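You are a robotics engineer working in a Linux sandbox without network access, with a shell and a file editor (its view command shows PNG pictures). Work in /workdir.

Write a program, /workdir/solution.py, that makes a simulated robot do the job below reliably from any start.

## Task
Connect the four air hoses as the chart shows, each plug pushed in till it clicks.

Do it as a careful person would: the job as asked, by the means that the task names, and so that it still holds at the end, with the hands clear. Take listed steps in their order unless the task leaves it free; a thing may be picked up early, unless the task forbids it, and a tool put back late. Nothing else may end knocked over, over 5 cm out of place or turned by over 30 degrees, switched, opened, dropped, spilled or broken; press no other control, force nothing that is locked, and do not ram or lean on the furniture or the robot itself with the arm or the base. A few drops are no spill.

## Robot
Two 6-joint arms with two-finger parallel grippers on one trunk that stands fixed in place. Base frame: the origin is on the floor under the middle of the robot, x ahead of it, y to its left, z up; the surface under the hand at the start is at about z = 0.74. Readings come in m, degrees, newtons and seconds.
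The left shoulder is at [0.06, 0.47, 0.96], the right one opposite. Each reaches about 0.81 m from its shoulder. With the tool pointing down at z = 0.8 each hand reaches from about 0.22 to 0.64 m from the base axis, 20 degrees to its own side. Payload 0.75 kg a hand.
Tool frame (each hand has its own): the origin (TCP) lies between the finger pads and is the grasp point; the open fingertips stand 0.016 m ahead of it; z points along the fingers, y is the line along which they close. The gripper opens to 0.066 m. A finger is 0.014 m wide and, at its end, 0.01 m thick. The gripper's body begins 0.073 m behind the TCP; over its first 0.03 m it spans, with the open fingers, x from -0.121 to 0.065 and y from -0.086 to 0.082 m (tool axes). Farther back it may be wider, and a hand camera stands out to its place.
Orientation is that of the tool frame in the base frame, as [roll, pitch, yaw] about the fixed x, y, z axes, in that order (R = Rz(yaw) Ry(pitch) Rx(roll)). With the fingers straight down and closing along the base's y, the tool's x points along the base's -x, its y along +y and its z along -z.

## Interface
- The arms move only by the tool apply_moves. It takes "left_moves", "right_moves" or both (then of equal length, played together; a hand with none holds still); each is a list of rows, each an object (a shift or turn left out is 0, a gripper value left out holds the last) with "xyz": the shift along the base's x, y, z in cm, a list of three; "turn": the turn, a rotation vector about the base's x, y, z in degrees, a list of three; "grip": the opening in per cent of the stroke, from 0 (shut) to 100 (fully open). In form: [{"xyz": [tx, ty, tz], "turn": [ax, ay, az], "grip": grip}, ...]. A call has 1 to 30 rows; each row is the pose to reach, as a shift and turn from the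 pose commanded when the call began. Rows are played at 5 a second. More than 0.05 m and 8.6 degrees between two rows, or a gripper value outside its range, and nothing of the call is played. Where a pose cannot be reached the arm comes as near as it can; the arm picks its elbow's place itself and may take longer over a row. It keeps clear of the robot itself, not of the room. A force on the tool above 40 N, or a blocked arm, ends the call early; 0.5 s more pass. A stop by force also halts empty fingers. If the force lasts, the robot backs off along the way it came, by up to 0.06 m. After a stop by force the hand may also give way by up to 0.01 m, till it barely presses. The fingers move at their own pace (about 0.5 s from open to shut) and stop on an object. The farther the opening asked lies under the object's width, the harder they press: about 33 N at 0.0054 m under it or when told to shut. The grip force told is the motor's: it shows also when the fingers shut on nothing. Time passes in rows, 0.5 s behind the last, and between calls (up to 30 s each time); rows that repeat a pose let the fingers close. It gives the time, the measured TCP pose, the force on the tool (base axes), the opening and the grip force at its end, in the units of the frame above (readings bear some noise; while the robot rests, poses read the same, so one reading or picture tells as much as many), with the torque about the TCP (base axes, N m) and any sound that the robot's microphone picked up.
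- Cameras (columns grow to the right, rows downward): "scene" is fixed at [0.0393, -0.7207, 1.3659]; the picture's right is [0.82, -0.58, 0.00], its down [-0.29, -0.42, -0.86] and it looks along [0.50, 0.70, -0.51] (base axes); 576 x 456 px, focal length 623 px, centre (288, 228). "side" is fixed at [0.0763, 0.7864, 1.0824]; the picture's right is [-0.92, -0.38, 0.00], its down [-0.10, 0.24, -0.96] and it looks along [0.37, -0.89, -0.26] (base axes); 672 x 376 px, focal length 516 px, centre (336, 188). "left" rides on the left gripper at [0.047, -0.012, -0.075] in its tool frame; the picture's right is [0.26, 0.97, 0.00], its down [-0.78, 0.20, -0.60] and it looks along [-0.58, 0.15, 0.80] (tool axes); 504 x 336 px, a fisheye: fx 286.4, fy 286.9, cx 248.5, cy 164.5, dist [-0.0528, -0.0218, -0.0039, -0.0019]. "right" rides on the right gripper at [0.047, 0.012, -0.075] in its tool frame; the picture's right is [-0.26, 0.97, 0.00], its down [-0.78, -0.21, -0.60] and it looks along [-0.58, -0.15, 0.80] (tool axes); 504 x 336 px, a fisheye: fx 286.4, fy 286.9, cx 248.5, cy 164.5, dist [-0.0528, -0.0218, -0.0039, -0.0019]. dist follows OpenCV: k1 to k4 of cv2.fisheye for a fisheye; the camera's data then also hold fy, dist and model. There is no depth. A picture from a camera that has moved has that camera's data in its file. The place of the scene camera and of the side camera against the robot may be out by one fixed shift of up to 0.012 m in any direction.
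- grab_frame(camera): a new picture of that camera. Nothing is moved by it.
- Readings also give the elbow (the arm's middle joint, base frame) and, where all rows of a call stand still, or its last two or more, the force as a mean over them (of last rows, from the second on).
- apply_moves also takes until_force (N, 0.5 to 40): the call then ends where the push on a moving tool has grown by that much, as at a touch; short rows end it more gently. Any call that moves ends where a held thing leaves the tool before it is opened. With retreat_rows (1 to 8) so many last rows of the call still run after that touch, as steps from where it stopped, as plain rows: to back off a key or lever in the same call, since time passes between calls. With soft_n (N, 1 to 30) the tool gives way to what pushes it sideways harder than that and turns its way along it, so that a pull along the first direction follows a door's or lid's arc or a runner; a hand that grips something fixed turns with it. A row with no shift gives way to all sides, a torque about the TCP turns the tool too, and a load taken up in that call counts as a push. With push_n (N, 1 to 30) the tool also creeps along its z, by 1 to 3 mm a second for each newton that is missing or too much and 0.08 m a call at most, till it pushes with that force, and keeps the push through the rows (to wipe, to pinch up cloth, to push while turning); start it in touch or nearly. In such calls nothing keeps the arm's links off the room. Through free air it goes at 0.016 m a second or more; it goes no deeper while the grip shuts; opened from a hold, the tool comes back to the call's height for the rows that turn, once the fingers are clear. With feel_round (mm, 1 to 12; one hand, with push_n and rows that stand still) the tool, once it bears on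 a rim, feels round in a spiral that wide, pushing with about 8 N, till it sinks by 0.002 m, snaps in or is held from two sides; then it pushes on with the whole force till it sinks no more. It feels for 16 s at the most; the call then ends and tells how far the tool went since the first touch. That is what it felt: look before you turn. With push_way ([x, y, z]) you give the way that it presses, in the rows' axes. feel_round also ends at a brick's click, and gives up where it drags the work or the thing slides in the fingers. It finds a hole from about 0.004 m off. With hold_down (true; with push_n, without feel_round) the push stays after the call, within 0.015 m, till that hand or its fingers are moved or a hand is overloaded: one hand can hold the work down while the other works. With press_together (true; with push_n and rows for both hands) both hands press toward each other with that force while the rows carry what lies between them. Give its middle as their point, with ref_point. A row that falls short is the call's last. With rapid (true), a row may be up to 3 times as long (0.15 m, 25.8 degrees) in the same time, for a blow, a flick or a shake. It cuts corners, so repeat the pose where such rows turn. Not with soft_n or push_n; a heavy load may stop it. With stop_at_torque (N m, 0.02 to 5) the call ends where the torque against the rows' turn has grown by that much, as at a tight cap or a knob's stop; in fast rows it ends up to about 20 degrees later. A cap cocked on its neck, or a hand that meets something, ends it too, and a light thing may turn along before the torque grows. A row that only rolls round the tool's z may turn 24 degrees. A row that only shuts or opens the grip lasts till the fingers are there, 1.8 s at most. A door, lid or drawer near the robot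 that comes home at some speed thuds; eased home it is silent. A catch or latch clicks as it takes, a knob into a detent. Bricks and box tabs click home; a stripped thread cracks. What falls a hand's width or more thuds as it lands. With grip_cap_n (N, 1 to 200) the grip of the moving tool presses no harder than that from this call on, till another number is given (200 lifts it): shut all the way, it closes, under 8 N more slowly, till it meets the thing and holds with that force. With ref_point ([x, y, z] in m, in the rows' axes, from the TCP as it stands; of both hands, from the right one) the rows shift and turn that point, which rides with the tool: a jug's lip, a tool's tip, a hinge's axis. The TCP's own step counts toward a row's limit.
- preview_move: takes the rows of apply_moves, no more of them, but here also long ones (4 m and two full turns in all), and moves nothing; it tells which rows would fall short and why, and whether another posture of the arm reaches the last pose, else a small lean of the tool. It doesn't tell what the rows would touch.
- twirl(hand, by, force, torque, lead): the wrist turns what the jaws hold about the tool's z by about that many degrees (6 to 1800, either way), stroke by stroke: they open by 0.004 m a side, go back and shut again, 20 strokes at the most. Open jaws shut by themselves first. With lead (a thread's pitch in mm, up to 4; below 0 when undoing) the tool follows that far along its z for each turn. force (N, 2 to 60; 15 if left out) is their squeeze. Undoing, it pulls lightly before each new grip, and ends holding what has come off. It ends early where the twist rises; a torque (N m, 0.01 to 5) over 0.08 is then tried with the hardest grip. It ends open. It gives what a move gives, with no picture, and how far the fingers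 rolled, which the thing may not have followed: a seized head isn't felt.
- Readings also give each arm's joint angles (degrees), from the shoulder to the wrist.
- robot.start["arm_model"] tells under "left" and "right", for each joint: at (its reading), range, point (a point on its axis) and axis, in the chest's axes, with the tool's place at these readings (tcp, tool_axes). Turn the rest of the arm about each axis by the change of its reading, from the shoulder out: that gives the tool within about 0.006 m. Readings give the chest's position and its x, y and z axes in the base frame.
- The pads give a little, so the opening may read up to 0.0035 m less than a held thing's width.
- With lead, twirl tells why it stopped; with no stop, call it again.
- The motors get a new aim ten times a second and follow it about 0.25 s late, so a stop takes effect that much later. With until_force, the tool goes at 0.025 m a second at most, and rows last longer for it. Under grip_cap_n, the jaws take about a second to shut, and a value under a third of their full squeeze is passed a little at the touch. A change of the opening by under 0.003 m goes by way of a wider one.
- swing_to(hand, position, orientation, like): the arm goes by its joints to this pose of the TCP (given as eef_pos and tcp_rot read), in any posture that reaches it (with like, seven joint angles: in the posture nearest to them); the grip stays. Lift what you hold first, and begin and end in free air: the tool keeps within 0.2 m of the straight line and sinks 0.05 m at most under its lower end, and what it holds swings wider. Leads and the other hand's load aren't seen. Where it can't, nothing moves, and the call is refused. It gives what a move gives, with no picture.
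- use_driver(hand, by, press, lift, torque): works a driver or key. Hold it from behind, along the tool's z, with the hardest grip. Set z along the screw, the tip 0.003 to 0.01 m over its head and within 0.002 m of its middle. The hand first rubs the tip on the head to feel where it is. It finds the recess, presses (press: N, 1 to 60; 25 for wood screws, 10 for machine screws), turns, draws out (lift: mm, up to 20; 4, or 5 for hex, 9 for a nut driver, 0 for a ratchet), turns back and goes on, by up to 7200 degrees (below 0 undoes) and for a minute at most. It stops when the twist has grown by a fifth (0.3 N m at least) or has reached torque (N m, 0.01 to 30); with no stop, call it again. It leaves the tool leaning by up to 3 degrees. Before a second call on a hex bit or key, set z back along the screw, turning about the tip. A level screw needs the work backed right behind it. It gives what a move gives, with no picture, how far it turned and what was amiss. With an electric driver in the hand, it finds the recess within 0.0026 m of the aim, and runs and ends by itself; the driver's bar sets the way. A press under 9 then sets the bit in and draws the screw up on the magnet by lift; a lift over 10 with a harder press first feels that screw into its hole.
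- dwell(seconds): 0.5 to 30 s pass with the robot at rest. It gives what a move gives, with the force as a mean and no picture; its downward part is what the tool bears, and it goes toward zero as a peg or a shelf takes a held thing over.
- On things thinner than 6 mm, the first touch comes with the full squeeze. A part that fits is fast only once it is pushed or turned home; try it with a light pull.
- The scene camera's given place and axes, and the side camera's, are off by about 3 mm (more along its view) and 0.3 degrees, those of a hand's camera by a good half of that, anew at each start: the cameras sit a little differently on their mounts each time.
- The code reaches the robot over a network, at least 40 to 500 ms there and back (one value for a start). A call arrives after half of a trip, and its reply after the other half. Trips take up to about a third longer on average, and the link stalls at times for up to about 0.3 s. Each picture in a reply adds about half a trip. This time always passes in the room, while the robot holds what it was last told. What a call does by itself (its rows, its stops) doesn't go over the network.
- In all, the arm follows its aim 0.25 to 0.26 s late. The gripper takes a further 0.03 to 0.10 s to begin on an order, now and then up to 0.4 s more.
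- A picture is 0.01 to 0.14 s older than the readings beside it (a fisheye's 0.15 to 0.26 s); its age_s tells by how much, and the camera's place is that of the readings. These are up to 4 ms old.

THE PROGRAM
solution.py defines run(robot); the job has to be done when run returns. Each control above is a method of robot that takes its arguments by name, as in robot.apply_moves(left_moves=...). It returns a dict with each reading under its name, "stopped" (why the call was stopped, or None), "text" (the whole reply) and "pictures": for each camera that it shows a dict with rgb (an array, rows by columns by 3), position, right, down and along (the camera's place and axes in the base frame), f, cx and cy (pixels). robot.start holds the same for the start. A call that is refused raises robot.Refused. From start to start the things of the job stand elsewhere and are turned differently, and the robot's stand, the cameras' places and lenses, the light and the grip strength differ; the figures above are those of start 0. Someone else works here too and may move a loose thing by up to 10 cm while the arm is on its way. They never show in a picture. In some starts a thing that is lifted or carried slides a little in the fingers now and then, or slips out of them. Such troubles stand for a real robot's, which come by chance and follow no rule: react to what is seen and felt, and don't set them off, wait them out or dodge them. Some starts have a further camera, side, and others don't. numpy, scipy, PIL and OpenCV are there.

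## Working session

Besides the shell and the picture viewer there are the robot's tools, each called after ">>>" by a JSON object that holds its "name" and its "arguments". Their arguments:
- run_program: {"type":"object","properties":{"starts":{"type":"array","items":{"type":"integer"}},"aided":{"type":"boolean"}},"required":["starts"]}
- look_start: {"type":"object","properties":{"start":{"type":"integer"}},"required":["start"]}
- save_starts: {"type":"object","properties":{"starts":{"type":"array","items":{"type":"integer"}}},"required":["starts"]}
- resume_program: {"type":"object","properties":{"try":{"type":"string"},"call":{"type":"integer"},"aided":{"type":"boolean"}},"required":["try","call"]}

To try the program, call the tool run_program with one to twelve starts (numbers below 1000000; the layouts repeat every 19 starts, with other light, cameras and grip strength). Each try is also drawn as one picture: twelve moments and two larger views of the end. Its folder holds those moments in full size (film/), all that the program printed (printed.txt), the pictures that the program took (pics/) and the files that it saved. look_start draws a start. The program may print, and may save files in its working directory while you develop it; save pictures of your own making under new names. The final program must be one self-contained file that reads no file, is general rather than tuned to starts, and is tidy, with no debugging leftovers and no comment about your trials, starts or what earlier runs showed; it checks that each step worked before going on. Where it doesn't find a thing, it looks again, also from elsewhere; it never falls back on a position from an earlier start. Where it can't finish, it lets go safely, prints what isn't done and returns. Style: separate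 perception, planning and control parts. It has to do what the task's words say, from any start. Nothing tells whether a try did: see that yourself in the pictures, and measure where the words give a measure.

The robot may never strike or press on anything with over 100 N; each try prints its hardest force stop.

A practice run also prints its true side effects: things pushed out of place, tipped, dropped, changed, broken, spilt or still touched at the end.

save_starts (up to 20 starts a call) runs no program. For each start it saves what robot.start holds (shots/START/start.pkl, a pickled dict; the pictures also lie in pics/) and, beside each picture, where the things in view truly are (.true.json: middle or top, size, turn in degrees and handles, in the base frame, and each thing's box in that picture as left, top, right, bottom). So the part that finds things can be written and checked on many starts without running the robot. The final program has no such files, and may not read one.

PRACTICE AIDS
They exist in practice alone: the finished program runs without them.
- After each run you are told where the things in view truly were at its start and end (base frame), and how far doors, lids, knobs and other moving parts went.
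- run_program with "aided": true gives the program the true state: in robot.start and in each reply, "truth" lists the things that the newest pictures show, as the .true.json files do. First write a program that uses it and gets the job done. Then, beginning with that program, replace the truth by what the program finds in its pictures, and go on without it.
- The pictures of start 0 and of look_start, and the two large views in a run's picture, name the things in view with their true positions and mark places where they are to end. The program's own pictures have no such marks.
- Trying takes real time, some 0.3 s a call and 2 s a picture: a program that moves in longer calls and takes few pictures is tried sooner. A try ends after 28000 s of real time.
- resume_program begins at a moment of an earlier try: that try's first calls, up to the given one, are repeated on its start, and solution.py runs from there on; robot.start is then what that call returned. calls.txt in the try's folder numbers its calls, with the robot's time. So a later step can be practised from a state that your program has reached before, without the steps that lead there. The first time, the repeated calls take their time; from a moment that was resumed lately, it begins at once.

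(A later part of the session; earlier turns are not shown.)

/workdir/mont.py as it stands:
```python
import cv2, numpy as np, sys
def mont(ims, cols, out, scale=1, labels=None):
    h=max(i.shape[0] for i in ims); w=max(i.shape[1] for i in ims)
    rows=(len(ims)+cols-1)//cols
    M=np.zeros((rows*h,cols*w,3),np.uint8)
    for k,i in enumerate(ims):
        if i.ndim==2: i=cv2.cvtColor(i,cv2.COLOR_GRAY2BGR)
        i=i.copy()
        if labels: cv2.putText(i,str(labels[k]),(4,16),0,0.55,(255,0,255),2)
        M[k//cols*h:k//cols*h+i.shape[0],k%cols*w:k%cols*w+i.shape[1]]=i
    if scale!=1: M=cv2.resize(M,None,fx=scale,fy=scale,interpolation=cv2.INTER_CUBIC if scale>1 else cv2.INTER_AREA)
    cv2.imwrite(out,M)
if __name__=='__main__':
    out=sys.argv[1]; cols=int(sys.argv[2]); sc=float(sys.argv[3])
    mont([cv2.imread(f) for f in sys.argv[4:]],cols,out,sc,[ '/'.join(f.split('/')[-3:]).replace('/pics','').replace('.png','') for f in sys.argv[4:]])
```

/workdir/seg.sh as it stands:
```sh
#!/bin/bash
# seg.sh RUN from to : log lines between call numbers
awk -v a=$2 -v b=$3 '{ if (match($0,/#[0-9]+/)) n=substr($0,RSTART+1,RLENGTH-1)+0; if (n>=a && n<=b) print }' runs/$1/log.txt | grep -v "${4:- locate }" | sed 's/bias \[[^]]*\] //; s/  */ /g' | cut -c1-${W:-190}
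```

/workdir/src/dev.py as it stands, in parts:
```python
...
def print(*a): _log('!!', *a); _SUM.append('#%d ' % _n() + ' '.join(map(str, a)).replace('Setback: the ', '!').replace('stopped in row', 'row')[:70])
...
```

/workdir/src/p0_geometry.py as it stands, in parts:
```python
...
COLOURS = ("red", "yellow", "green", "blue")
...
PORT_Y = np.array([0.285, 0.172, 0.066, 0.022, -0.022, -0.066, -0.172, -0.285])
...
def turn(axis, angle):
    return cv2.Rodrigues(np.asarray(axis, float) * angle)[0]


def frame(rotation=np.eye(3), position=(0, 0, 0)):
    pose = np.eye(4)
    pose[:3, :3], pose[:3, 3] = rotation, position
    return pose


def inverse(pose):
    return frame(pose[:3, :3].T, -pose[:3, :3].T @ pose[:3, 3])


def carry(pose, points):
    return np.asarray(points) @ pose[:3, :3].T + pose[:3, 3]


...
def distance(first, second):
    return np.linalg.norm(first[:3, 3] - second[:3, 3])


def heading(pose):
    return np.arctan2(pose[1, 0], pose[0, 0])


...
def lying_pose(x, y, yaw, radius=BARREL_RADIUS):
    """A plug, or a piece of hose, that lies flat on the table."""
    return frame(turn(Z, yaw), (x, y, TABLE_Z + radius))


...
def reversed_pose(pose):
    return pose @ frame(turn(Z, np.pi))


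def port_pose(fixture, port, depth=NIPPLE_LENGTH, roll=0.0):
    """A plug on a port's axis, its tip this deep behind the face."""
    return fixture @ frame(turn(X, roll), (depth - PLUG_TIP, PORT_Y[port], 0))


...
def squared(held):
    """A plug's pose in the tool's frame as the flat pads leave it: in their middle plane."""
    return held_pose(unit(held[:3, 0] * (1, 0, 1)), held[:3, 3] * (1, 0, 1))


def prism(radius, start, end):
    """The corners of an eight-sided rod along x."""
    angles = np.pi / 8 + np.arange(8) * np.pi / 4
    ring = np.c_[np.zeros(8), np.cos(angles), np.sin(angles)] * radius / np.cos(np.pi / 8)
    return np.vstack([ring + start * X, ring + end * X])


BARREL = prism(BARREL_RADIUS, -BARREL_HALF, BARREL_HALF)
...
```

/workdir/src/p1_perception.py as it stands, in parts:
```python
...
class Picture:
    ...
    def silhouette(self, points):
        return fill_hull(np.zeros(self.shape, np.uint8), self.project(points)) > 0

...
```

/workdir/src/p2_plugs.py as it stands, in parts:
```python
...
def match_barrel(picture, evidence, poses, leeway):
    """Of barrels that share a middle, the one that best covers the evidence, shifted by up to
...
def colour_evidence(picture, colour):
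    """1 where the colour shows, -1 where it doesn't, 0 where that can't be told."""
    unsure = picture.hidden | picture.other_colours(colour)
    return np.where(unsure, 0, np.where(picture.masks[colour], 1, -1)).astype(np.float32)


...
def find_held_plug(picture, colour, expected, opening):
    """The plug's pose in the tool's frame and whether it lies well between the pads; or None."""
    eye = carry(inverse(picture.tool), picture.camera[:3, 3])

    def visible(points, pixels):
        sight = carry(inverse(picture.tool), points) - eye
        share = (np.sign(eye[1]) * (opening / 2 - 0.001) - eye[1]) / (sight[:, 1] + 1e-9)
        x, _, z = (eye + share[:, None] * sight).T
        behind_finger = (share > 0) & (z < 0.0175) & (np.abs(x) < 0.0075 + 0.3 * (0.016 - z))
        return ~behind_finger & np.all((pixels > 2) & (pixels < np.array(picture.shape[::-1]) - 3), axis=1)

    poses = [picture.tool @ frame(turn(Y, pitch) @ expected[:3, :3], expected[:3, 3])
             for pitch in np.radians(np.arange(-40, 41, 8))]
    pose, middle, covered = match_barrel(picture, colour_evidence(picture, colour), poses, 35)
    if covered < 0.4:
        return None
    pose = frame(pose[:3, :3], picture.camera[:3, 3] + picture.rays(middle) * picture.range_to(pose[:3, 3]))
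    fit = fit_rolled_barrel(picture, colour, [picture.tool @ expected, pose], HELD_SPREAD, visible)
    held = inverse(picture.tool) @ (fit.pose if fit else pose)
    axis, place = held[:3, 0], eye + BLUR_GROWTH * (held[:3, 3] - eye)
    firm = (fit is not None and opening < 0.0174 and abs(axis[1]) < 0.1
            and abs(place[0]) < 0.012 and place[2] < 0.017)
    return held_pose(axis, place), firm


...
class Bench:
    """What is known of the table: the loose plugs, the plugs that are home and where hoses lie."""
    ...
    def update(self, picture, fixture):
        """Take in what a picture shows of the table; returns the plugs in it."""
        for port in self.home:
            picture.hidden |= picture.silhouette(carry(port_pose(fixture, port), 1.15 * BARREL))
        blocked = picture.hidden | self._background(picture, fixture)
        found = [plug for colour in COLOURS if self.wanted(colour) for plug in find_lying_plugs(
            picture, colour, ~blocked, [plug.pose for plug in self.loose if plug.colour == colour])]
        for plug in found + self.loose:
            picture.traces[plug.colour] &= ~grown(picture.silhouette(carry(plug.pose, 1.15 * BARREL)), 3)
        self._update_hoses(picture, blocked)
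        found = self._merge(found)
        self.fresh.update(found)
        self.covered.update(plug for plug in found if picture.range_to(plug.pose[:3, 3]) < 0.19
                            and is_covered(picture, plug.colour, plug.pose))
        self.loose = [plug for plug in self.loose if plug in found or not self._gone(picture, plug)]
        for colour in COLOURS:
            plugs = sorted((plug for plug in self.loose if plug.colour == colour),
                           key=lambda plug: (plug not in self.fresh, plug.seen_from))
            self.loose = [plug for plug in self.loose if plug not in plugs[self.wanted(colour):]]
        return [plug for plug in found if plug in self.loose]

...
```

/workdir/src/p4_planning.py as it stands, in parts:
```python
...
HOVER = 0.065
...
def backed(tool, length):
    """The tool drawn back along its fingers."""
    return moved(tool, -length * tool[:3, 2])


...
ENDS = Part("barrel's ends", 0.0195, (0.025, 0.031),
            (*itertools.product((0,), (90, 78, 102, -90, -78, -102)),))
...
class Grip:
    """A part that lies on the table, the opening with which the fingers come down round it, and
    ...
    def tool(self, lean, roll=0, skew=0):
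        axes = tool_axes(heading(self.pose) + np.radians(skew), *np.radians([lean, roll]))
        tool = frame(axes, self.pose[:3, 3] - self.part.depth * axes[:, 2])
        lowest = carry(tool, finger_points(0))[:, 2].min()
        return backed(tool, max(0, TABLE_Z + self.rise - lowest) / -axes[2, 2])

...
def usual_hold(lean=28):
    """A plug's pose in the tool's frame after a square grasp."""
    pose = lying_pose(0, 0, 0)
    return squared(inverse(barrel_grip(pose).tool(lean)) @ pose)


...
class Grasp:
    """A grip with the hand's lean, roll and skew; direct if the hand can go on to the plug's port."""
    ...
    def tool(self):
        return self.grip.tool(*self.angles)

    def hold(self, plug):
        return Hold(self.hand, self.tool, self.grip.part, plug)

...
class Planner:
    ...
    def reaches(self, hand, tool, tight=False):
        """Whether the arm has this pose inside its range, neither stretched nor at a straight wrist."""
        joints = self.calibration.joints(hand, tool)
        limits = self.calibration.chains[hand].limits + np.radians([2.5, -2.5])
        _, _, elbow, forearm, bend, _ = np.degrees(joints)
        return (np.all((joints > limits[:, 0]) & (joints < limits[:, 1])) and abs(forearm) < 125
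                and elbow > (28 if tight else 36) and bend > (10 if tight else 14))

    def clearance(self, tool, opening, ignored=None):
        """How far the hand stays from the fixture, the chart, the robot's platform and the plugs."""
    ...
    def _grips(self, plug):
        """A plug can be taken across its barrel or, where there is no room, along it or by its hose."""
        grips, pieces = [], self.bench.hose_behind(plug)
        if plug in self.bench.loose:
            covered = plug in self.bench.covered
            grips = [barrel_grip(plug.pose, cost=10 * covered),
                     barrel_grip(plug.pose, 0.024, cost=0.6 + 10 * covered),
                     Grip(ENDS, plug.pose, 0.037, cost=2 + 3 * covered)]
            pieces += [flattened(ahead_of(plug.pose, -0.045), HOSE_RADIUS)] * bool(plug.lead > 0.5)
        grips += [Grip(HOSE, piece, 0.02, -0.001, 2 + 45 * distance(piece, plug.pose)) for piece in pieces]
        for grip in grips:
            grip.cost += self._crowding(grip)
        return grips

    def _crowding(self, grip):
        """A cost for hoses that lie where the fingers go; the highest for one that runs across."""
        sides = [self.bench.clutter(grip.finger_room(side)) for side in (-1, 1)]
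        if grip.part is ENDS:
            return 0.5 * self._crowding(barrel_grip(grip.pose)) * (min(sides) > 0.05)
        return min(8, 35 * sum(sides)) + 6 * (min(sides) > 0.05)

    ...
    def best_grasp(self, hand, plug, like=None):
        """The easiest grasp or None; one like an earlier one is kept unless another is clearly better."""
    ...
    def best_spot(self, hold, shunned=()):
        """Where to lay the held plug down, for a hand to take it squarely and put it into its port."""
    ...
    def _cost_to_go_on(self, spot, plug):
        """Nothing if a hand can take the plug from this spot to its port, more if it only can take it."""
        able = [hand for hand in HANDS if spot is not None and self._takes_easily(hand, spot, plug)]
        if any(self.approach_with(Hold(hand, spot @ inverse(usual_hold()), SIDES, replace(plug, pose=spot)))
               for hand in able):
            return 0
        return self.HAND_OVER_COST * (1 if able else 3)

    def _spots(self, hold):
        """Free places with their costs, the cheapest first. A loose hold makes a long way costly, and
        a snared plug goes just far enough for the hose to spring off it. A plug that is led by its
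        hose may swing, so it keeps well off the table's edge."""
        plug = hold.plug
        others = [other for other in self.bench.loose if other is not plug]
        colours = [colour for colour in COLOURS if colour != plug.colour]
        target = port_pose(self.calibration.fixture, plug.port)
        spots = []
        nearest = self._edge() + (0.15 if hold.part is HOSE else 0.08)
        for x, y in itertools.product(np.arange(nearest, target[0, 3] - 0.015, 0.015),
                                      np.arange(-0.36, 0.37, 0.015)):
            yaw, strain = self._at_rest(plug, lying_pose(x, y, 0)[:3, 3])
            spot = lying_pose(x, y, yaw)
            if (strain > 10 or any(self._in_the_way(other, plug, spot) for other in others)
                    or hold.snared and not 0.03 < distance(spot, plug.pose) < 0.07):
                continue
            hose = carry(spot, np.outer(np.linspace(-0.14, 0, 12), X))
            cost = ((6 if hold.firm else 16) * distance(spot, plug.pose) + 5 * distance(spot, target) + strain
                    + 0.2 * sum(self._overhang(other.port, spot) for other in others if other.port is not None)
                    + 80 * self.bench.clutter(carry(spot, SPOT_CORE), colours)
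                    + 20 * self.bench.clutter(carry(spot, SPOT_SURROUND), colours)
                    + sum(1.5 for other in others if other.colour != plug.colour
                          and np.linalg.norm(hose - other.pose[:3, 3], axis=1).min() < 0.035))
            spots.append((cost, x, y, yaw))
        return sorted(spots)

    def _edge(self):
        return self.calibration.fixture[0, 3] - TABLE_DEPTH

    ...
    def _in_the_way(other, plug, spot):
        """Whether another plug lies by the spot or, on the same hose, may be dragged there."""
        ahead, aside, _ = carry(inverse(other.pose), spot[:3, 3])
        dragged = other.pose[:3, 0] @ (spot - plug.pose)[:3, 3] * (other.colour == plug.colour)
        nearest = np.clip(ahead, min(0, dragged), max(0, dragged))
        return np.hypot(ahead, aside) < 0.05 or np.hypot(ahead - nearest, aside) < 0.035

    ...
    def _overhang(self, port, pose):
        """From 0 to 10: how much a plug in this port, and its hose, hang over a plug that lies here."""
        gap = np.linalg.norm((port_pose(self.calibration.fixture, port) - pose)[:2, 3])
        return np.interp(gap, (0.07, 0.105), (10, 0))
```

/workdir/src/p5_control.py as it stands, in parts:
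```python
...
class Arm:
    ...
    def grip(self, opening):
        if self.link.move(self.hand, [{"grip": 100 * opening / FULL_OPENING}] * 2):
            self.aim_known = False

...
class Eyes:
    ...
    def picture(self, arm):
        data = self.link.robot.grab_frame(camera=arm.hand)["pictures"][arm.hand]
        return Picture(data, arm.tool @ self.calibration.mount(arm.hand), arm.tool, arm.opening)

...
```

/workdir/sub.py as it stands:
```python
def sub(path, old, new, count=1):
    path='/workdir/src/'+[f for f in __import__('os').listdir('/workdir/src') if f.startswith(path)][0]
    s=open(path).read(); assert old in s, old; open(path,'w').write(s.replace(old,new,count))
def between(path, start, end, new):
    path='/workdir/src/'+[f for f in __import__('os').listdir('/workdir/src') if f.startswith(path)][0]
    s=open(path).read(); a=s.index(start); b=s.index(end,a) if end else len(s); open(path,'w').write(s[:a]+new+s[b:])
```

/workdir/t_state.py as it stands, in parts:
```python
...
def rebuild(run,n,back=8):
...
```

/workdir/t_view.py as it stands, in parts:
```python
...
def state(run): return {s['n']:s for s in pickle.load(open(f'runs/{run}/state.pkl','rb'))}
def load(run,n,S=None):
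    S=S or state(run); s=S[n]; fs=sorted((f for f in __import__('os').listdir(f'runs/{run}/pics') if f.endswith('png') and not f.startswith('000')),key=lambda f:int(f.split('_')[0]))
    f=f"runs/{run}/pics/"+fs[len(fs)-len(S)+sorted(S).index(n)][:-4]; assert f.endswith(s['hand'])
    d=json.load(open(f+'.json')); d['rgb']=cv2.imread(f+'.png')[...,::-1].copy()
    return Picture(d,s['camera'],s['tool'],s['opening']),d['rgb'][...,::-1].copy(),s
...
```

View /workdir/v/a.png

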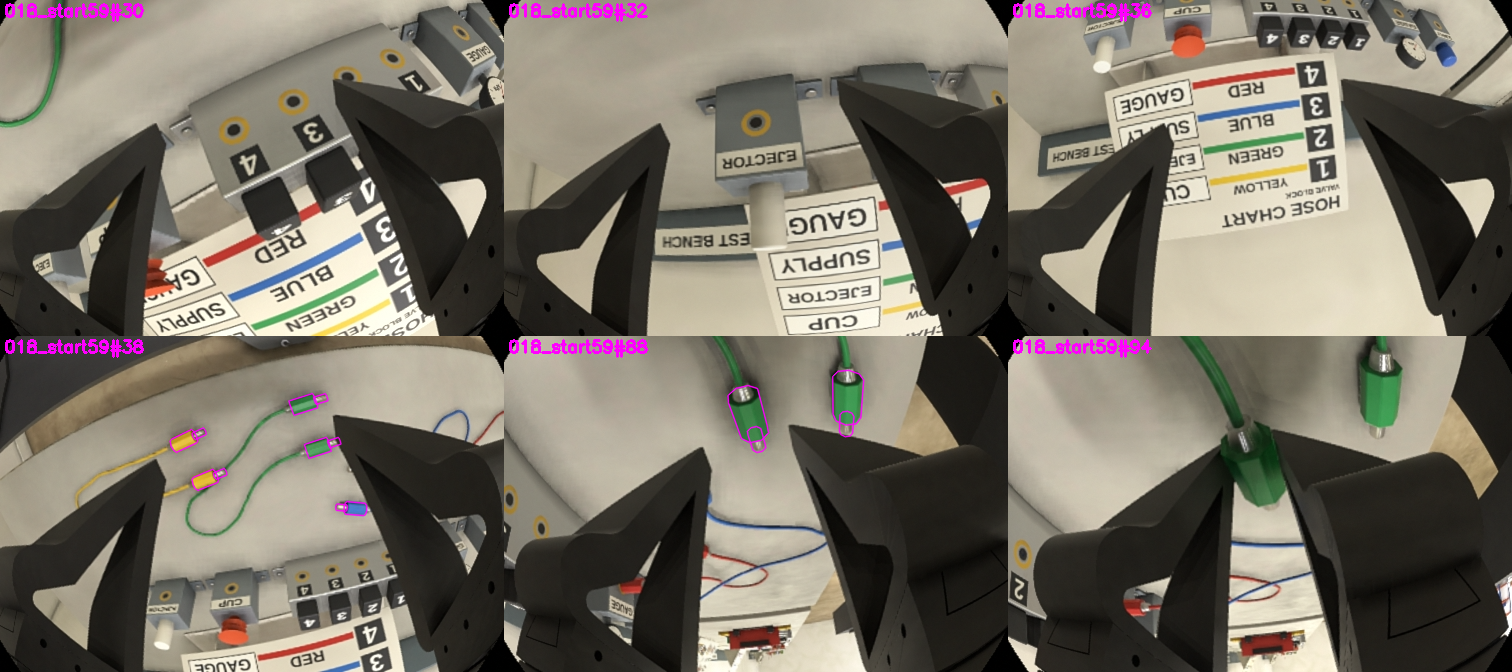

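```bash
cd /workdir && W=150 ./seg.sh 018_start58 205 222 | grep -v "^ #[0-9]* [lr] t="; W=150 ./seg.sh 018_start54 64 72; W=150 ./seg.sh 018_start54 254 264; grep -n "stopped\|40 N" runs/018_start49/calls.txt | head -3; python - <<'EOF'
import pickle
L=pickle.load(open('/workdir/runs/018_start49/log.pkl','rb'))
print([(n,k,r['stopped'][:90]) for n,(k,a,r) in enumerate(L) if r.get('stopped')])
EOF
python t_view.py 018_start58:209,213,215 018_start39:226,230,232 018_start54:69,259,262
```

```text
 #205 plugs r5 0.456 0.277 0.748 180 l0.1; g3 0.423 -0.093 0.748 69 l2.2 
STEP #205 ('red', 5, '(0.4564 0.2767 0.7482) yaw 179.8 pitch -0.6', 'left barrel 0.031 (28, 0, 180) cost 7.0 direct 0')
 known g3 0.423 -0.093 0.748 69 l2.2; r5 0.456 0.277 0.748 180 l0.1 stale []
 #207 plugs r5 0.456 0.276 0.748 178 l0.1 
 REGARD left barrel 0.031 (28, 0, 180) cost 7.0 direct 0 (0.4562 0.2756 0.7484) yaw 177.8 pitch 0.3 grip (0.4582 0.2755 0.7484) yaw 177.8 pitch 0.3
 #209 plugs r5 0.456 0.276 0.748 -2 l0.1 
 REGARD left barrel 0.031 (28, 0, 0) cost 8.0 direct 1 (0.4563 0.2757 0.7484) yaw -2.3 pitch 0.5 grip (0.4543 0.2757 0.7483) yaw -2.3 pitch 0.5
 #211 grip 0 0.0154 F [-3.4 1.6 4.6] (0.4503 0.2751 0.7580) yaw 177.7 pitch -28.1
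 #213 held [-1.23 0.77 10.63] lean 29.1 yaw 0.8 firm False snared True w 0.0154
!! Setback: the red plug can't be put in as it is held.
 LAY (0.3916 0.2550 0.7480) yaw -75.9 pitch 0.0 doubtful False
 #214 heard: pop
 #215 held [0.96 1.15 6.87] lean 28.0 yaw -1.2 firm False snared True w 0.0154
 #217 grip 0.0264 0.0262 F [-5.1 2.3 3.3] (0.3905 0.2614 0.7592) yaw 104.2 pitch -27.3
INSPECT #218
 #220 PORTS {1: None, 0: np.float64(13.5)}
 #222 PORTS {2: np.float64(14.2), 4: np.float64(13.4)}
 #64 r t=153 [ 327.23 -304.04 775.72] miss [-0.99 -1.88 -0.32] F [2.7 1.1 3.9] w 0.0308
 #65 plugs g7 0.312 -0.296 0.749 157 l2.2 
 REGARD right barrel 0.031 (28, 0, 0) cost 0.0 direct 1 (0.3121 -0.2959 0.7488) yaw 157.5 pitch -1.3 grip (0.3140 -0.2966 0.7489) yaw 157.5 pitch -1.3
 #66 r t=156 [ 317.64 -297.67 757.92] miss [-1.05 0.86 -0.46] F [2.9 0.2 4. ] w 0.0308
 #67 grip 0 0.0155 F [0.6 0.4 4.3] (0.3172 -0.2974 0.7575) yaw -22.3 pitch -28.2
 #68 r t=160 [ 315.87 -297.06 780.86] miss [-1.33 0.26 -1.62] F [ 7.2 3.5 -7.7] w 0.0154
 #69 held [-0.86 0. 10.73] lean 29.3 yaw -0.0 firm False snared False w 0.0154
!! Setback: the green plug can't be put in as it is held.
 LAY (0.3121 -0.2959 0.7480) yaw 157.5 pitch 0.0 doubtful True
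 #70 r t=162 [ 318.22 -296.82 781.05] miss [0.51 1.29 0.71] F [-6.4 -2.2 3.2] w 0.0154
 #71 held [-1.86 0.85 12.55] lean 26.8 yaw 0.7 firm True snared False w 0.0154
 #72 r t=165 [ 318.67 -296.54 759.08] miss [0.96 1.58 0.74] F [-5.8 -2.6 4.1] w 0.0154
 #255 r t=534 [ 286.25 -183.95 811.07] miss [-0.38 -0.13 -0.23] F [ 6.1 5. -6.9] w 0.0311
 #256 plugs y2 0.286 -0.135 0.748 92 l2.2 
 REGARD right barrel 0.031 (35, 0, 0) cost 0.3 direct 1 (0.2859 -0.1345 0.7485) yaw 91.7 pitch -0.5 grip (0.2860 -0.1365 0.7485) yaw 91.7 pitch -0.5
 #257 r t=537 [ 286.58 -154.87 774.8 ] miss [ 0.04 -0.06 0.36] F [-3.2 -4.8 5. ] w 0.0311
 #258 plugs y2 0.285 -0.135 0.749 92 l2.0 
 REGARD right barrel 0.031 (35, 0, 0) cost 0.3 direct 1 (0.2854 -0.1352 0.7492) yaw 91.6 pitch -0.6 grip (0.2855 -0.1372 0.7492) yaw 91.6 pitch -0.6
 #259 r t=540 [ 286.09 -143.93 758.16] miss [ 0.42 -0.34 0.11] F [-3.7 -3.8 4.6] w 0.0311
 #260 grip 0 0.0153 F [-1.8 -3.2 4.3] (0.2873 -0.1426 0.7584) yaw -88.4 pitch -35.4
 #261 r t=544 [ 286.55 -143.63 782.16] miss [-0.77 -0.95 -1.21] F [ 5.1 4.5 -8.1] w 0.0153
 #262 held [-1.94 0. 12.38] lean 35.8 yaw 0.0 firm False snared False w 0.0153
!! Setback: the yellow plug can't be put in as it is held.
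 LAY (0.2854 -0.1352 0.7480) yaw 91.6 pitch 0.0 doubtful True
 #263 r t=546 [ 285.32 -144.18 780. ] miss [-0.37 -0.05 -0.01] F [1.1 0.8 4. ] w 0.0153
 #264 held [-0.94 0.9 11.06] lean 35.3 yaw -0.4 firm True snared False w 0.0153
[(102, 'apply_moves', 'stopped in row 1 (left hand): the force on the tool passed its limit at 40 N (the readings')]
```

View /workdir/v/a.png

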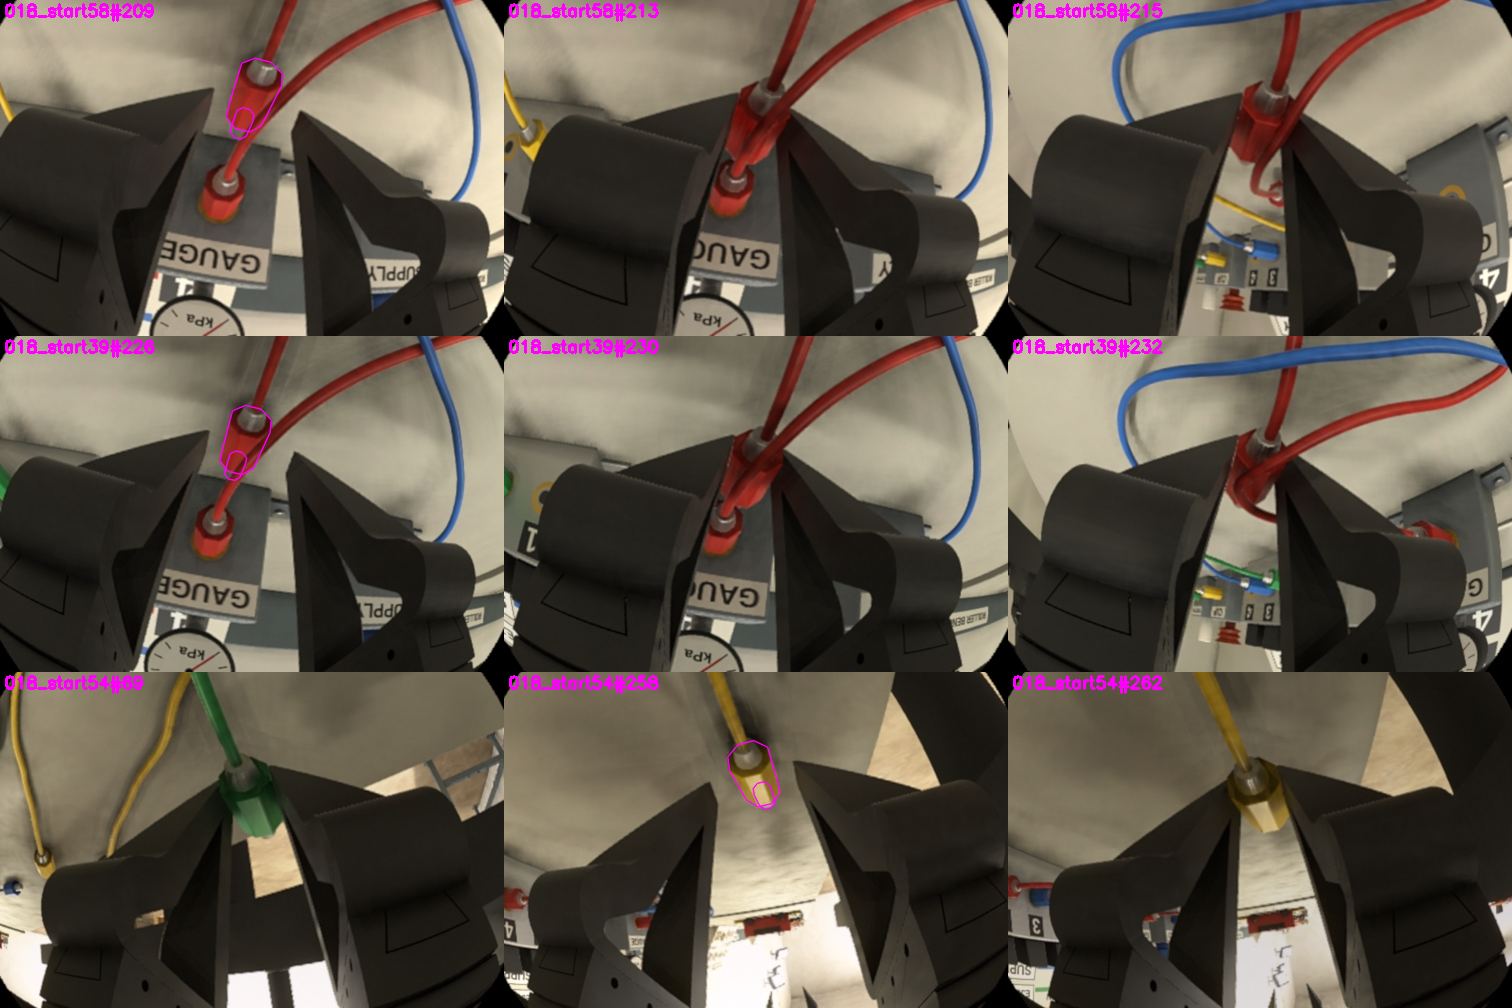

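```bash
cd /workdir && sed -n 1,135p src/p1_perception.py; cat t_held.py
```

```text
# ======================================================================================
# Perception
# ======================================================================================

def sample(image, pixels):
    return map_coordinates(image, [pixels[..., 1], pixels[..., 0]], order=1, mode="nearest")


def grown(mask, pixels):
    disc = cv2.getStructuringElement(cv2.MORPH_ELLIPSE, (2 * pixels + 1, 2 * pixels + 1))
    return cv2.dilate(mask.astype(np.uint8), disc) > 0


def bridged(mask, pixels):
    """The mask with its gaps of up to twice this width filled."""
    return ~grown(~grown(mask, pixels), pixels)


def fill_hull(image, pixels):
    hull = cv2.convexHull(np.round(pixels * 16).astype(np.int32))
    cv2.fillConvexPoly(image, hull, 1, shift=4)
    return image


class Picture:
    """A hand camera's picture, split into colour layers, with the camera's pose."""

    def __init__(self, data, camera, tool, opening):
        self.camera, self.tool = camera, tool
        self.focal = np.array([data["f"], data.get("fy", data["f"])])
        self.centre = np.array([data["cx"], data["cy"]])
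        self.distortion = np.r_[np.asarray(data["dist"])[::-1], 1.0]
        self.shape = data["rgb"].shape[:2]
        self._split_colours(data["rgb"].astype(np.float32))
        self.hidden = self._fingers(opening)

    def _split_colours(self, rgb):
        grey = rgb.mean(axis=2)
        bright = grey > 0.7 * np.percentile(grey, 90)
        rgb = cv2.GaussianBlur(rgb / np.median(rgb[bright], axis=0).astype(np.float32), (0, 0), 0.7)
        red, green, blue = np.moveaxis(rgb, 2, 0)
        self.layers = {"red": red - np.maximum(green, blue),
                       "yellow": np.minimum(red, green) - blue - np.abs(red - green) / 2,
                       "green": green - np.maximum(red, blue),
                       "blue": blue - red,
                       "brass": (red + green) / 2 - blue,
                       "light": rgb.mean(axis=2),
                       "dark": -rgb.mean(axis=2)}
        self.value = rgb.max(axis=2)
        self.masks, self.traces = {}, {}
        for colour, purity in (("red", 0.33), ("yellow", 0.3), ("green", 0.2), ("blue", 0.42)):
            strength = self.layers[colour] / (purity * (self.value + 0.08))
            glints = bridged(strength > 1, 8) & (strength > 0.35) & (self.value > 0.6)
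            self.masks[colour], self.traces[colour] = (strength > 1) | glints, strength > 0.6

    def other_colours(self, colour):
        """The pixels of other hoses and plugs, which may lie in front of one of this colour."""
        others = np.any([self.masks[other] for other in COLOURS if other != colour], axis=0)
        return grown(others, 2) & ~self.masks[colour]

    def _fingers(self, opening):
        region = np.zeros(self.shape, np.uint8)
        for side in (-1, 1):
            sections = carry(self.tool, finger_sections(opening, side))
            steps = np.concatenate([np.linspace(a, b, 4) for a, b in zip(sections, sections[1:])])
            for pair in zip(steps, steps[1:]):
                fill_hull(region, self.project(np.vstack(pair)))
        dark = cv2.morphologyEx((self.value < 0.45).astype(np.uint8), cv2.MORPH_OPEN, np.ones((2, 2)))
        coloured = np.any(list(self.masks.values()), axis=0)
        return grown(grown(region, 14) & (dark > 0) & ~coloured, 2)

    def project(self, points):
        local = (np.asarray(points) - self.camera[:3, 3]) @ self.camera[:3, :3]
        radius = np.maximum(np.hypot(local[..., 0], local[..., 1]), 1e-9)
        angle = np.minimum(np.arctan2(radius, local[..., 2]), 1.35)
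        scale = angle * np.polyval(self.distortion, angle ** 2) / radius
        return local[..., :2] * scale[..., None] * self.focal + self.centre

    def rays(self, pixels):
        flat = (np.asarray(pixels) - self.centre) / self.focal
        radius = angle = np.maximum(np.linalg.norm(flat, axis=-1, keepdims=True), 1e-9)
        for _ in range(10):
            angle = np.minimum(radius / np.polyval(self.distortion, angle ** 2), 1.35)
        local = np.concatenate([flat / radius * np.sin(angle), np.cos(angle)], axis=-1)
        return local @ self.camera[:3, :3].T

    def on_level(self, pixels, height):
        """Where the pixels' rays meet a level plane; far away if they miss it."""
        rays = self.rays(pixels)
        return self.camera[:3, 3] + rays * (height - self.camera[2, 3]) / np.minimum(rays[..., 2:], -0.02)

    def range_to(self, points):
        return np.linalg.norm(np.asarray(points) - self.camera[:3, 3], axis=-1)

    def size_at(self, points, length):
        """How many pixels this length has at these points."""
        return self.focal[0] * length / self.range_to(points)

    def shows(self, pixels, border=4):
        """Which pixels lie in the picture and are not hidden."""
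        size = np.array(self.shape[::-1])
        inside = np.all((pixels >= border) & (pixels <= size - 1 - border), axis=-1)
        cells = np.clip(np.round(pixels).astype(int), 0, size - 1)
        return inside & ~self.hidden[cells[..., 1], cells[..., 0]]

    def silhouette(self, points):
        return fill_hull(np.zeros(self.shape, np.uint8), self.project(points)) > 0

    def flattened(self, image, points):
        """The image resampled on a grid of points."""
        pixels = self.project(points).astype(np.float32)
        return cv2.remap(image.astype(np.float32), pixels[..., 0], pixels[..., 1], cv2.INTER_LINEAR)


# --- fitting models to edges ----------------------------------------------------------

@dataclass
class Fit:
    pose: np.ndarray
    information: np.ndarray
    edges: int
    support: float


def find_edges(layer, pixels, normals, reach):
    """Offset along each normal and steepness of the nearest place where the layer falls off."""
    steps = np.arange(-reach - 1, reach + 1.01, 0.5)
    profile = sample(layer, pixels[:, None] + steps[None, :, None] * normals[:, None])
    fall, steps = profile[:, :-2] - profile[:, 2:], steps[1:-1]
    rows = np.arange(len(pixels))
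    best = (fall * np.exp(-0.6 * (steps / reach) ** 2))[:, 1:-1].argmax(axis=1) + 1
    for _ in range(2):
        climb = np.sign(fall[rows, best + 1] - fall[rows, best - 1]).astype(int)
        higher = fall[rows, best + climb] > fall[rows, best]
        best = np.clip(best + climb * higher, 1, len(steps) - 2)
from t_view import *
import re
def lean(h): return np.degrees(np.arctan2(h[2,0],-h[0,0]))
ims=[];lab=[]
for a in sys.argv[1:]:
    run,n,c=a.split(':'); n=int(n); pic,im,s=load(run,n); c={x[0]:x for x in COLOURS}[c]
    r=find_held_plug(pic,c,squared(s['hold']),s['opening'])
    k=3; im=cv2.resize(im,None,fx=k,fy=k,interpolation=cv2.INTER_CUBIC)
    draw(im,pic,pic.tool@s['hold'],(255,255,0),k)
    if r: draw(im,pic,pic.tool@r[0],(255,0,255),k)
    ims.append(im[50*k:210*k,180*k:320*k]); lab.append('%s#%d %.0f>%.0f'%(run[2:],n,lean(s['hold']),lean(r[0]) if r else -99))
mont(ims,3,'v/a.png',1,lab)
```

```bash
cd /workdir && python - <<'EOF'
import sys; sys.argv=['']
from t_view import *
ims=[];lab=[]
for run,n,c in (('018_start54',69,'green'),('018_start54',71,'green'),('018_start54',262,'yellow'),('018_start54',264,'yellow')):
    pic,im,s=load(run,n); exp=squared(s['hold'])
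    poses=[pic.tool@frame(turn(Y,p)@exp[:3,:3],exp[:3,3]) for p in np.radians(np.arange(-40,41,8))]
    pose,mid,cov=match_barrel(pic,colour_evidence(pic,c),poses,35)
    sil=pic.silhouette(carry(pic.tool@exp,BARREL)); purity=dict(green=.2,yellow=.3)[c]
    st=pic.layers[c]/(purity*(pic.value+0.08))
    print(n,'cov',cov,'strength pct',np.percentile(st[sil],[10,30,50,70,90]),'value',np.percentile(pic.value[sil],[10,50,90]),'hidden',pic.hidden[sil].mean())
    m=im.copy(); m[pic.masks[c]]=(255,0,255); m[pic.hidden]//=2; m[pic.hidden,0]=120
    for x in (im,m): ims.append(cv2.resize(x[50:210,180:320],None,fx=2.5,fy=2.5,interpolation=cv2.INTER_NEAREST)); lab.append(str(n))
mont(ims,4,'v/a.png',1,lab)
EOF
```

```text
69 cov 0.3705540805587447 strength pct [0.03 0.67 0.89 1.48 1.95] value [0.28 0.52 1.03] hidden 0.1569994422755159
71 cov 0.49284227898966704 strength pct [0.07 0.74 0.99 1.6  2.11] value [0.27 0.49 1.01] hidden 0.13496932515337423
262 cov 0.39030746880843853 strength pct [0.24 0.46 0.89 1.24 1.49] value [0.25 0.46 1.08] hidden 0.26994638915168717
264 cov 0.6862035823773734 strength pct [0.22 0.45 0.85 1.25 1.55] value [0.29 0.46 1.09] hidden 0.2617470829391359
```

View /workdir/v/a.png

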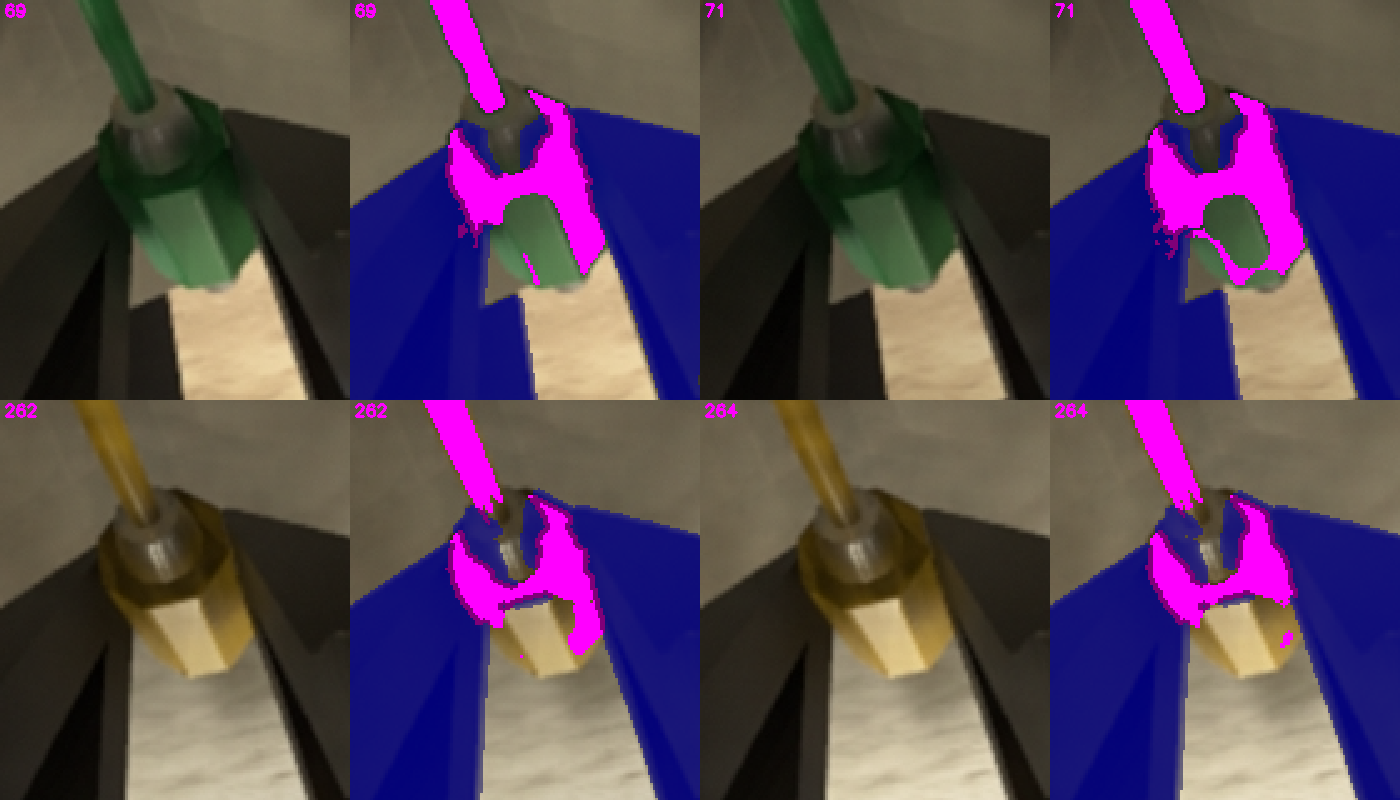

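```bash
cd /workdir && python - <<'EOF'
from sub import *
sub('p2','''    if covered < 0.4:
        return None
    pose = frame(pose[:3, :3], picture.camera''','''    if covered < 0.15:
        return None
    pose = frame(pose[:3, :3], picture.camera''')
sub('p2','''    held = inverse(picture.tool) @ (fit.pose if fit else pose)
''','''    if fit is None and covered < 0.4:
        return None
    held = inverse(picture.tool) @ (fit.pose if fit else pose)
''')
sub('p2','''    if covered < 0.15:
        return None
''','')
sub('p4','''            covered = plug in self.bench.covered
''','''            covered = plug in self.bench.covered or self._under_seated_hose(plug)
''')
sub('p4','''    def _crowding(self, grip):''','''    def _under_seated_hose(self, plug):
        """Whether the plug lies right before a port, under the hose that comes out of it."""
        ahead, aside, _ = carry(inverse(self.calibration.fixture), plug.pose[:3, 3])
        return ahead > -0.07 and any(abs(aside - PORT_Y[port]) < 0.015 for port in self.bench.home)

    def _crowding(self, grip):''')
sub('p4','''        """Free places with their costs, the cheapest first. A loose hold makes a long way costly, and
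        a snared plug goes just far enough for the hose to spring off it. A plug that is led by its
        hose may swing, so it keeps well off the table's edge."""''','''        """Free places with their costs, the cheapest first. A loose hold makes a long way costly, and so
        does a twin that could be swung over the table's edge. A plug that is led by its hose keeps well
        off that edge. A snared plug goes just far enough for the hose to spring off it."""''')
sub('p4','''        spots = []
        nearest =''','''        twin_at_risk = any(other.colour == plug.colour and other.pose[0, 3] < self._edge() + 0.11
                           for other in others)
        spots = []
        nearest =''')
sub('p4','''            spot = lying_pose(x, y, yaw)
            if (strain > 10 or any(self._in_the_way(other, plug, spot) for other in others)
                    or hold.snared and not 0.03 < distance(spot, plug.pose) < 0.07):
                continue
''','''            spot = lying_pose(x, y, yaw)
            way = distance(spot, plug.pose)
            if (strain > 10 or any(self._in_the_way(other, plug, spot) for other in others)
                    or hold.snared and not 0.03 < way < 0.07):
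                continue
''')
sub('p4','''            cost = ((6 if hold.firm else 16) * distance(spot, plug.pose) + 5 * distance(spot, target) + strain
                    + 0.2 * sum(self._overhang(other.port, spot) for other in others if other.port is not None)
''','''            cost = ((6 if hold.firm else 16) * way + 100 * twin_at_risk * max(0, way - 0.11)
                    + 5 * distance(spot, target) + strain
                    + 0.2 * sum(self._overhang(port, spot) for port in awaited)
''')
sub('p4','''        colours = [colour for colour in COLOURS if colour != plug.colour]
''','''        awaited = {other.port for other in others} - {None}
        colours = [colour for colour in COLOURS if colour != plug.colour]
''')
EOF
python t_held.py 018_start54:69:g 018_start54:262:y 018_start54:264:y; python t_state.py 018_start58 205; python t_state.py 018_start58 209; python t_state.py 018_start59 186; python - <<'EOF'
import sys; sys.argv=['']
from t_state import *
job=rebuild('018_start59',186,20); pl=job.planner
for p in job.bench.loose:
    if p.colour=='yellow':
        for ang in ((16,0,-90),(28,0,90),(8,0,-90)):
            g=Grasp('right',Grip(ENDS,p.pose,0.037),ang,False); sp=pl.best_spot(g.hold(p)); print(p.port,ang,sp is not None and (sp[:2,3]*1000,np.degrees(heading(sp)),pl._cost_to_go_on(sp,p)))
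EOF
```

```text
green 3 [422.82 -93.01 748.  ] 69 patience 6.1 [('barrel', 0.031, 2.2), ('barrel', 0.024, 2.6), ("barrel's ends", 0.037, 2.0), ('hose', 0.02, 7.2), ('hose', 0.02, 7.1)]
    left barrel's ends 0.037 (35, 0, -90) 6.3 False [422.82 -93.01] (array([346.63,  60.  ]), 54)
    right barrel's ends 0.037 (28, 0, -90) 6.0 False [422.82 -93.01] (array([ 316.63, -180.  ]), 89)
red 5 [456.43 276.68 748.17] 180 patience 5.3 [('barrel', 0.031, 10.0), ('barrel', 0.024, 10.6), ("barrel's ends", 0.037, 5.0), ('hose', 0.02, 12.0)]
    left barrel 0.031 (28, 0, 180) 17.0 False [458.43 276.67] (array([376.63, 150.  ]), -36)
-> ('green', 3, 'left', "barrel's ends")
green 3 [422.82 -93.01 748.  ] 69 patience 6.1 [('barrel', 0.031, 2.2), ('barrel', 0.024, 2.6), ("barrel's ends", 0.037, 2.0), ('hose', 0.02, 6.6), ('hose', 0.02, 10.3)]
    left barrel's ends 0.037 (35, 0, -90) 6.3 False [422.82 -93.01] (array([346.63,  60.  ]), 54)
    right barrel's ends 0.037 (28, 0, -90) 6.0 False [422.82 -93.01] (array([331.63,  15.  ]), 62)
red 5 [456.33 275.65 748.35] 178 patience 5.3 [('barrel', 0.031, 18.0), ('barrel', 0.024, 18.6), ("barrel's ends", 0.037, 5.0), ('hose', 0.02, 8.1), ('hose', 0.02, 5.4)]
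    left barrel 0.031 (28, 0, 180) 25.0 False [458.33 275.57] (array([376.63, 150.  ]), -36)
-> ('green', 3, 'left', "barrel's ends")
blue 4 [378.74  -3.77 748.13] -92 patience 7.2 [('barrel', 0.031, 0.0), ('barrel', 0.024, 0.6), ("barrel's ends", 0.037, 2.0), ('hose', 0.02, 7.2), ('hose', 0.02, 6.8)]
    left barrel 0.031 (35, 0, 0) 1.2 True [378.8   -1.77] False
    right barrel 0.031 (0, 0, 0) 5.4 False [378.8   -1.77] (array([377.46,   0.  ]), -49)
yellow 2 [ 275.5  -218.95  748.04] 75 patience 9.8 [('barrel', 0.031, 3.6), ('barrel', 0.024, 6.0), ("barrel's ends", 0.037, 2.0), ('hose', 0.02, 7.4), ('hose', 0.02, 6.8)]
    right barrel's ends 0.037 (8, 0, -90) 7.0 False [ 275.5  -218.95] (array([ 332.46, -270.  ]), 53)
yellow 6 [ 292.5  -224.19  748.  ] 78 patience 5.4 [('barrel', 0.031, 0.0), ('barrel', 0.024, 0.6), ("barrel's ends", 0.037, 2.0), ('hose', 0.02, 6.9), ('hose', 0.02, 6.3)]
    right barrel's ends 0.037 (28, 0, 90) 6.0 False [ 292.5  -224.19] (array([ 317.46, -255.  ]), 68)
-> ('blue', 4, 'left', 'barrel')
2 (16, 0, -90) (array([ 332.46, -270.  ]), np.float64(52.516630676115454), 12)
2 (28, 0, 90) (array([ 332.46, -270.  ]), np.float64(52.516630676115454), 12)
2 (8, 0, -90) (array([ 332.46, -270.  ]), np.float64(52.516630676115454), 12)
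6 (16, 0, -90) (array([ 317.46, -255.  ]), np.float64(67.65117888256182), 12)
6 (28, 0, 90) (array([ 317.46, -255.  ]), np.float64(67.65117888256182), 12)
6 (8, 0, -90) (array([ 317.46, -255.  ]), np.float64(67.65117888256182), 12)
```

View /workdir/v/a.png

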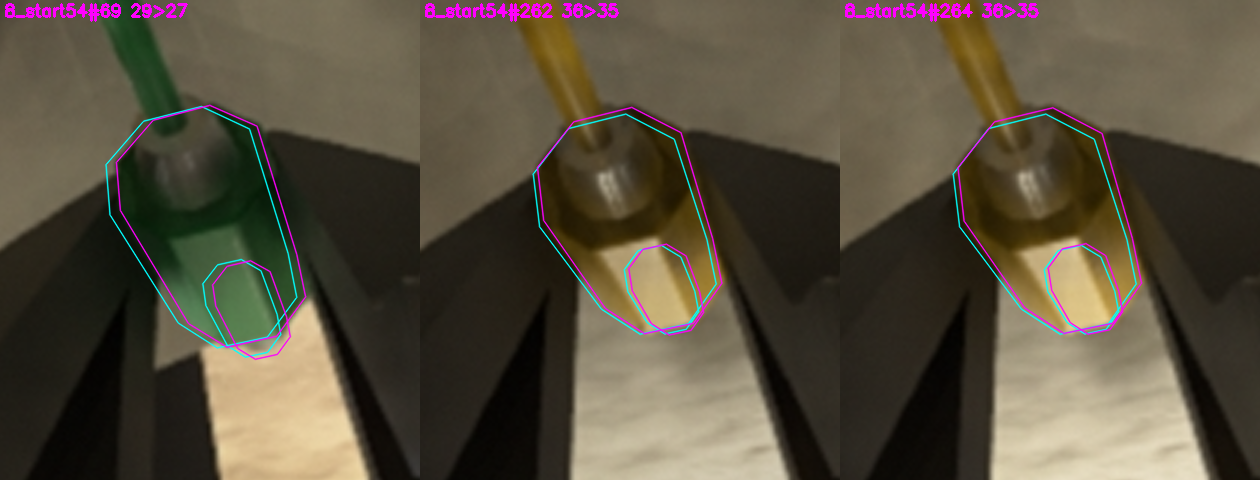

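```bash
cd /workdir && grep -n "def prism" -A8 src/p0_geometry.py; python - <<'EOF'
from sub import *
sub('p2','''        for port in self.home:
            picture.hidden |= picture.silhouette(carry(port_pose(fixture, port), 1.15 * BARREL))
''','''        for port, corners in itertools.product(self.home, (1.15 * BARREL, prism(0.004, -0.042, 0))):
            picture.hidden |= picture.silhouette(carry(port_pose(fixture, port), corners))
''')
EOF
python - <<'EOF'
import sys; sys.argv=['']
from t_state import *
for run,ns in (('018_start58',(203,205,207,209)),('018_start39',(220,222,224,226))):
  S=state(run)
  for n in ns:
    n=max(k for k in S if k<=n); pic,im,s=load(run,n,S); b=Bench(); b.home=s['home']
    print(run,n,[(p.colour,p.pose[:2,3],round(np.degrees(heading(p.pose))),round(p.lead,2)) for p in b.update(pic,s['fixture']) if p.colour=='red'])
job=rebuild('018_start58',209,4); pl=job.planner
for p in job.bench.loose:
    if p.colour=='red':
        p.pose=p.pose if p.pose[0,0]>0 else reversed_pose(p.pose)
        print([(g.part.name,g.pose[:2,3],round(g.cost,1)) for g in pl._grips(p)]); g=pl.best_grasp('left',p); print(g.grip.part.name,g.angles,g.cost,g.grip.pose[:2,3]); sp=pl.best_spot(g.hold(p)); print(sp[:2,3],np.degrees(heading(sp)))
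job=rebuild('018_start59',186,20); pl=job.planner
p=[p for p in job.bench.loose if p.port==6][0]; spot=lying_pose(0.3175,-0.255,np.radians(67.6))
offsets = ((0.012, 0, 0), (0, 0.012, 0), (0, 0, 0.25), (0, 0, -0.25))
for o in offsets:
    t=lying_pose(*(np.r_[spot[:2, 3], heading(spot)] + o)) @ inverse(usual_hold()); print(pl.reaches('right',t),pl.reaches('right',backed(t,HOVER)),pl.clearance(t,0.031,p))
p.pose=spot
for q in job.bench.loose:
    g=pl.best_grasp('right',q); print(q.port,g and (g.grip.part.name,g.angles,g.cost,g.direct))
EOF
```

```text
167:def prism(radius, start, end):
168-    """The corners of an eight-sided rod along x."""
169-    angles = np.pi / 8 + np.arange(8) * np.pi / 4
170-    ring = np.c_[np.zeros(8), np.cos(angles), np.sin(angles)] * radius / np.cos(np.pi / 8)
171-    return np.vstack([ring + start * X, ring + end * X])
172-
173-
174-BARREL = prism(BARREL_RADIUS, -BARREL_HALF, BARREL_HALF)
175-NIPPLE = prism(0.004, BARREL_HALF, PLUG_TIP)
018_start58 203 [('red', array([0.46, 0.28]), -2, np.float32(0.5))]
018_start58 205 [('red', array([0.46, 0.28]), -11, np.float32(0.49))]
018_start58 207 [('red', array([0.46, 0.28]), -2, np.float32(0.44))]
018_start58 209 [('red', array([0.46, 0.28]), -2, np.float32(0.19))]
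018_start39 220 []
018_start39 222 [('red', array([0.46, 0.28]), -2, np.float32(0.5))]
018_start39 224 [('red', array([0.46, 0.28]), -1, np.float32(0.5))]
018_start39 226 [('red', array([0.46, 0.28]), -1, np.float32(0.25))]
[('barrel', array([0.45, 0.28]), np.int64(18)), ('barrel', array([0.45, 0.28]), np.float64(18.6)), ("barrel's ends", array([0.46, 0.28]), np.float64(5.0)), ('hose', array([0.34, 0.29]), np.float64(7.9)), ('hose', array([0.34, 0.29]), np.float64(15.1)), ('hose', array([0.36, 0.34]), np.float64(7.2)), ('hose', array([0.37, 0.28]), np.float64(20.1)), ('hose', array([0.38, 0.28]), np.float64(8.2)), ('hose', array([0.39, 0.28]), np.float64(4.9)), ('hose', array([0.4 , 0.28]), np.float64(4.4)), ('hose', array([0.41, 0.28]), np.float64(4.0))]
hose (28, 0, 0) 8.04197333197306 [0.41 0.28]
[0.42 0.05] -40.1343619165842
True True 0.028582491341242237
True True 0.011840146838249044
True True 0.017103623491970414
False False 0.014360915461007772
4 ('barrel', (0, 0, 0), np.float64(5.4), False)
2 ('barrel', (28, 7, 0), np.float64(4.275679114834409), True)
6 ('barrel', (28, 0, 0), np.float64(0.0), True)
```

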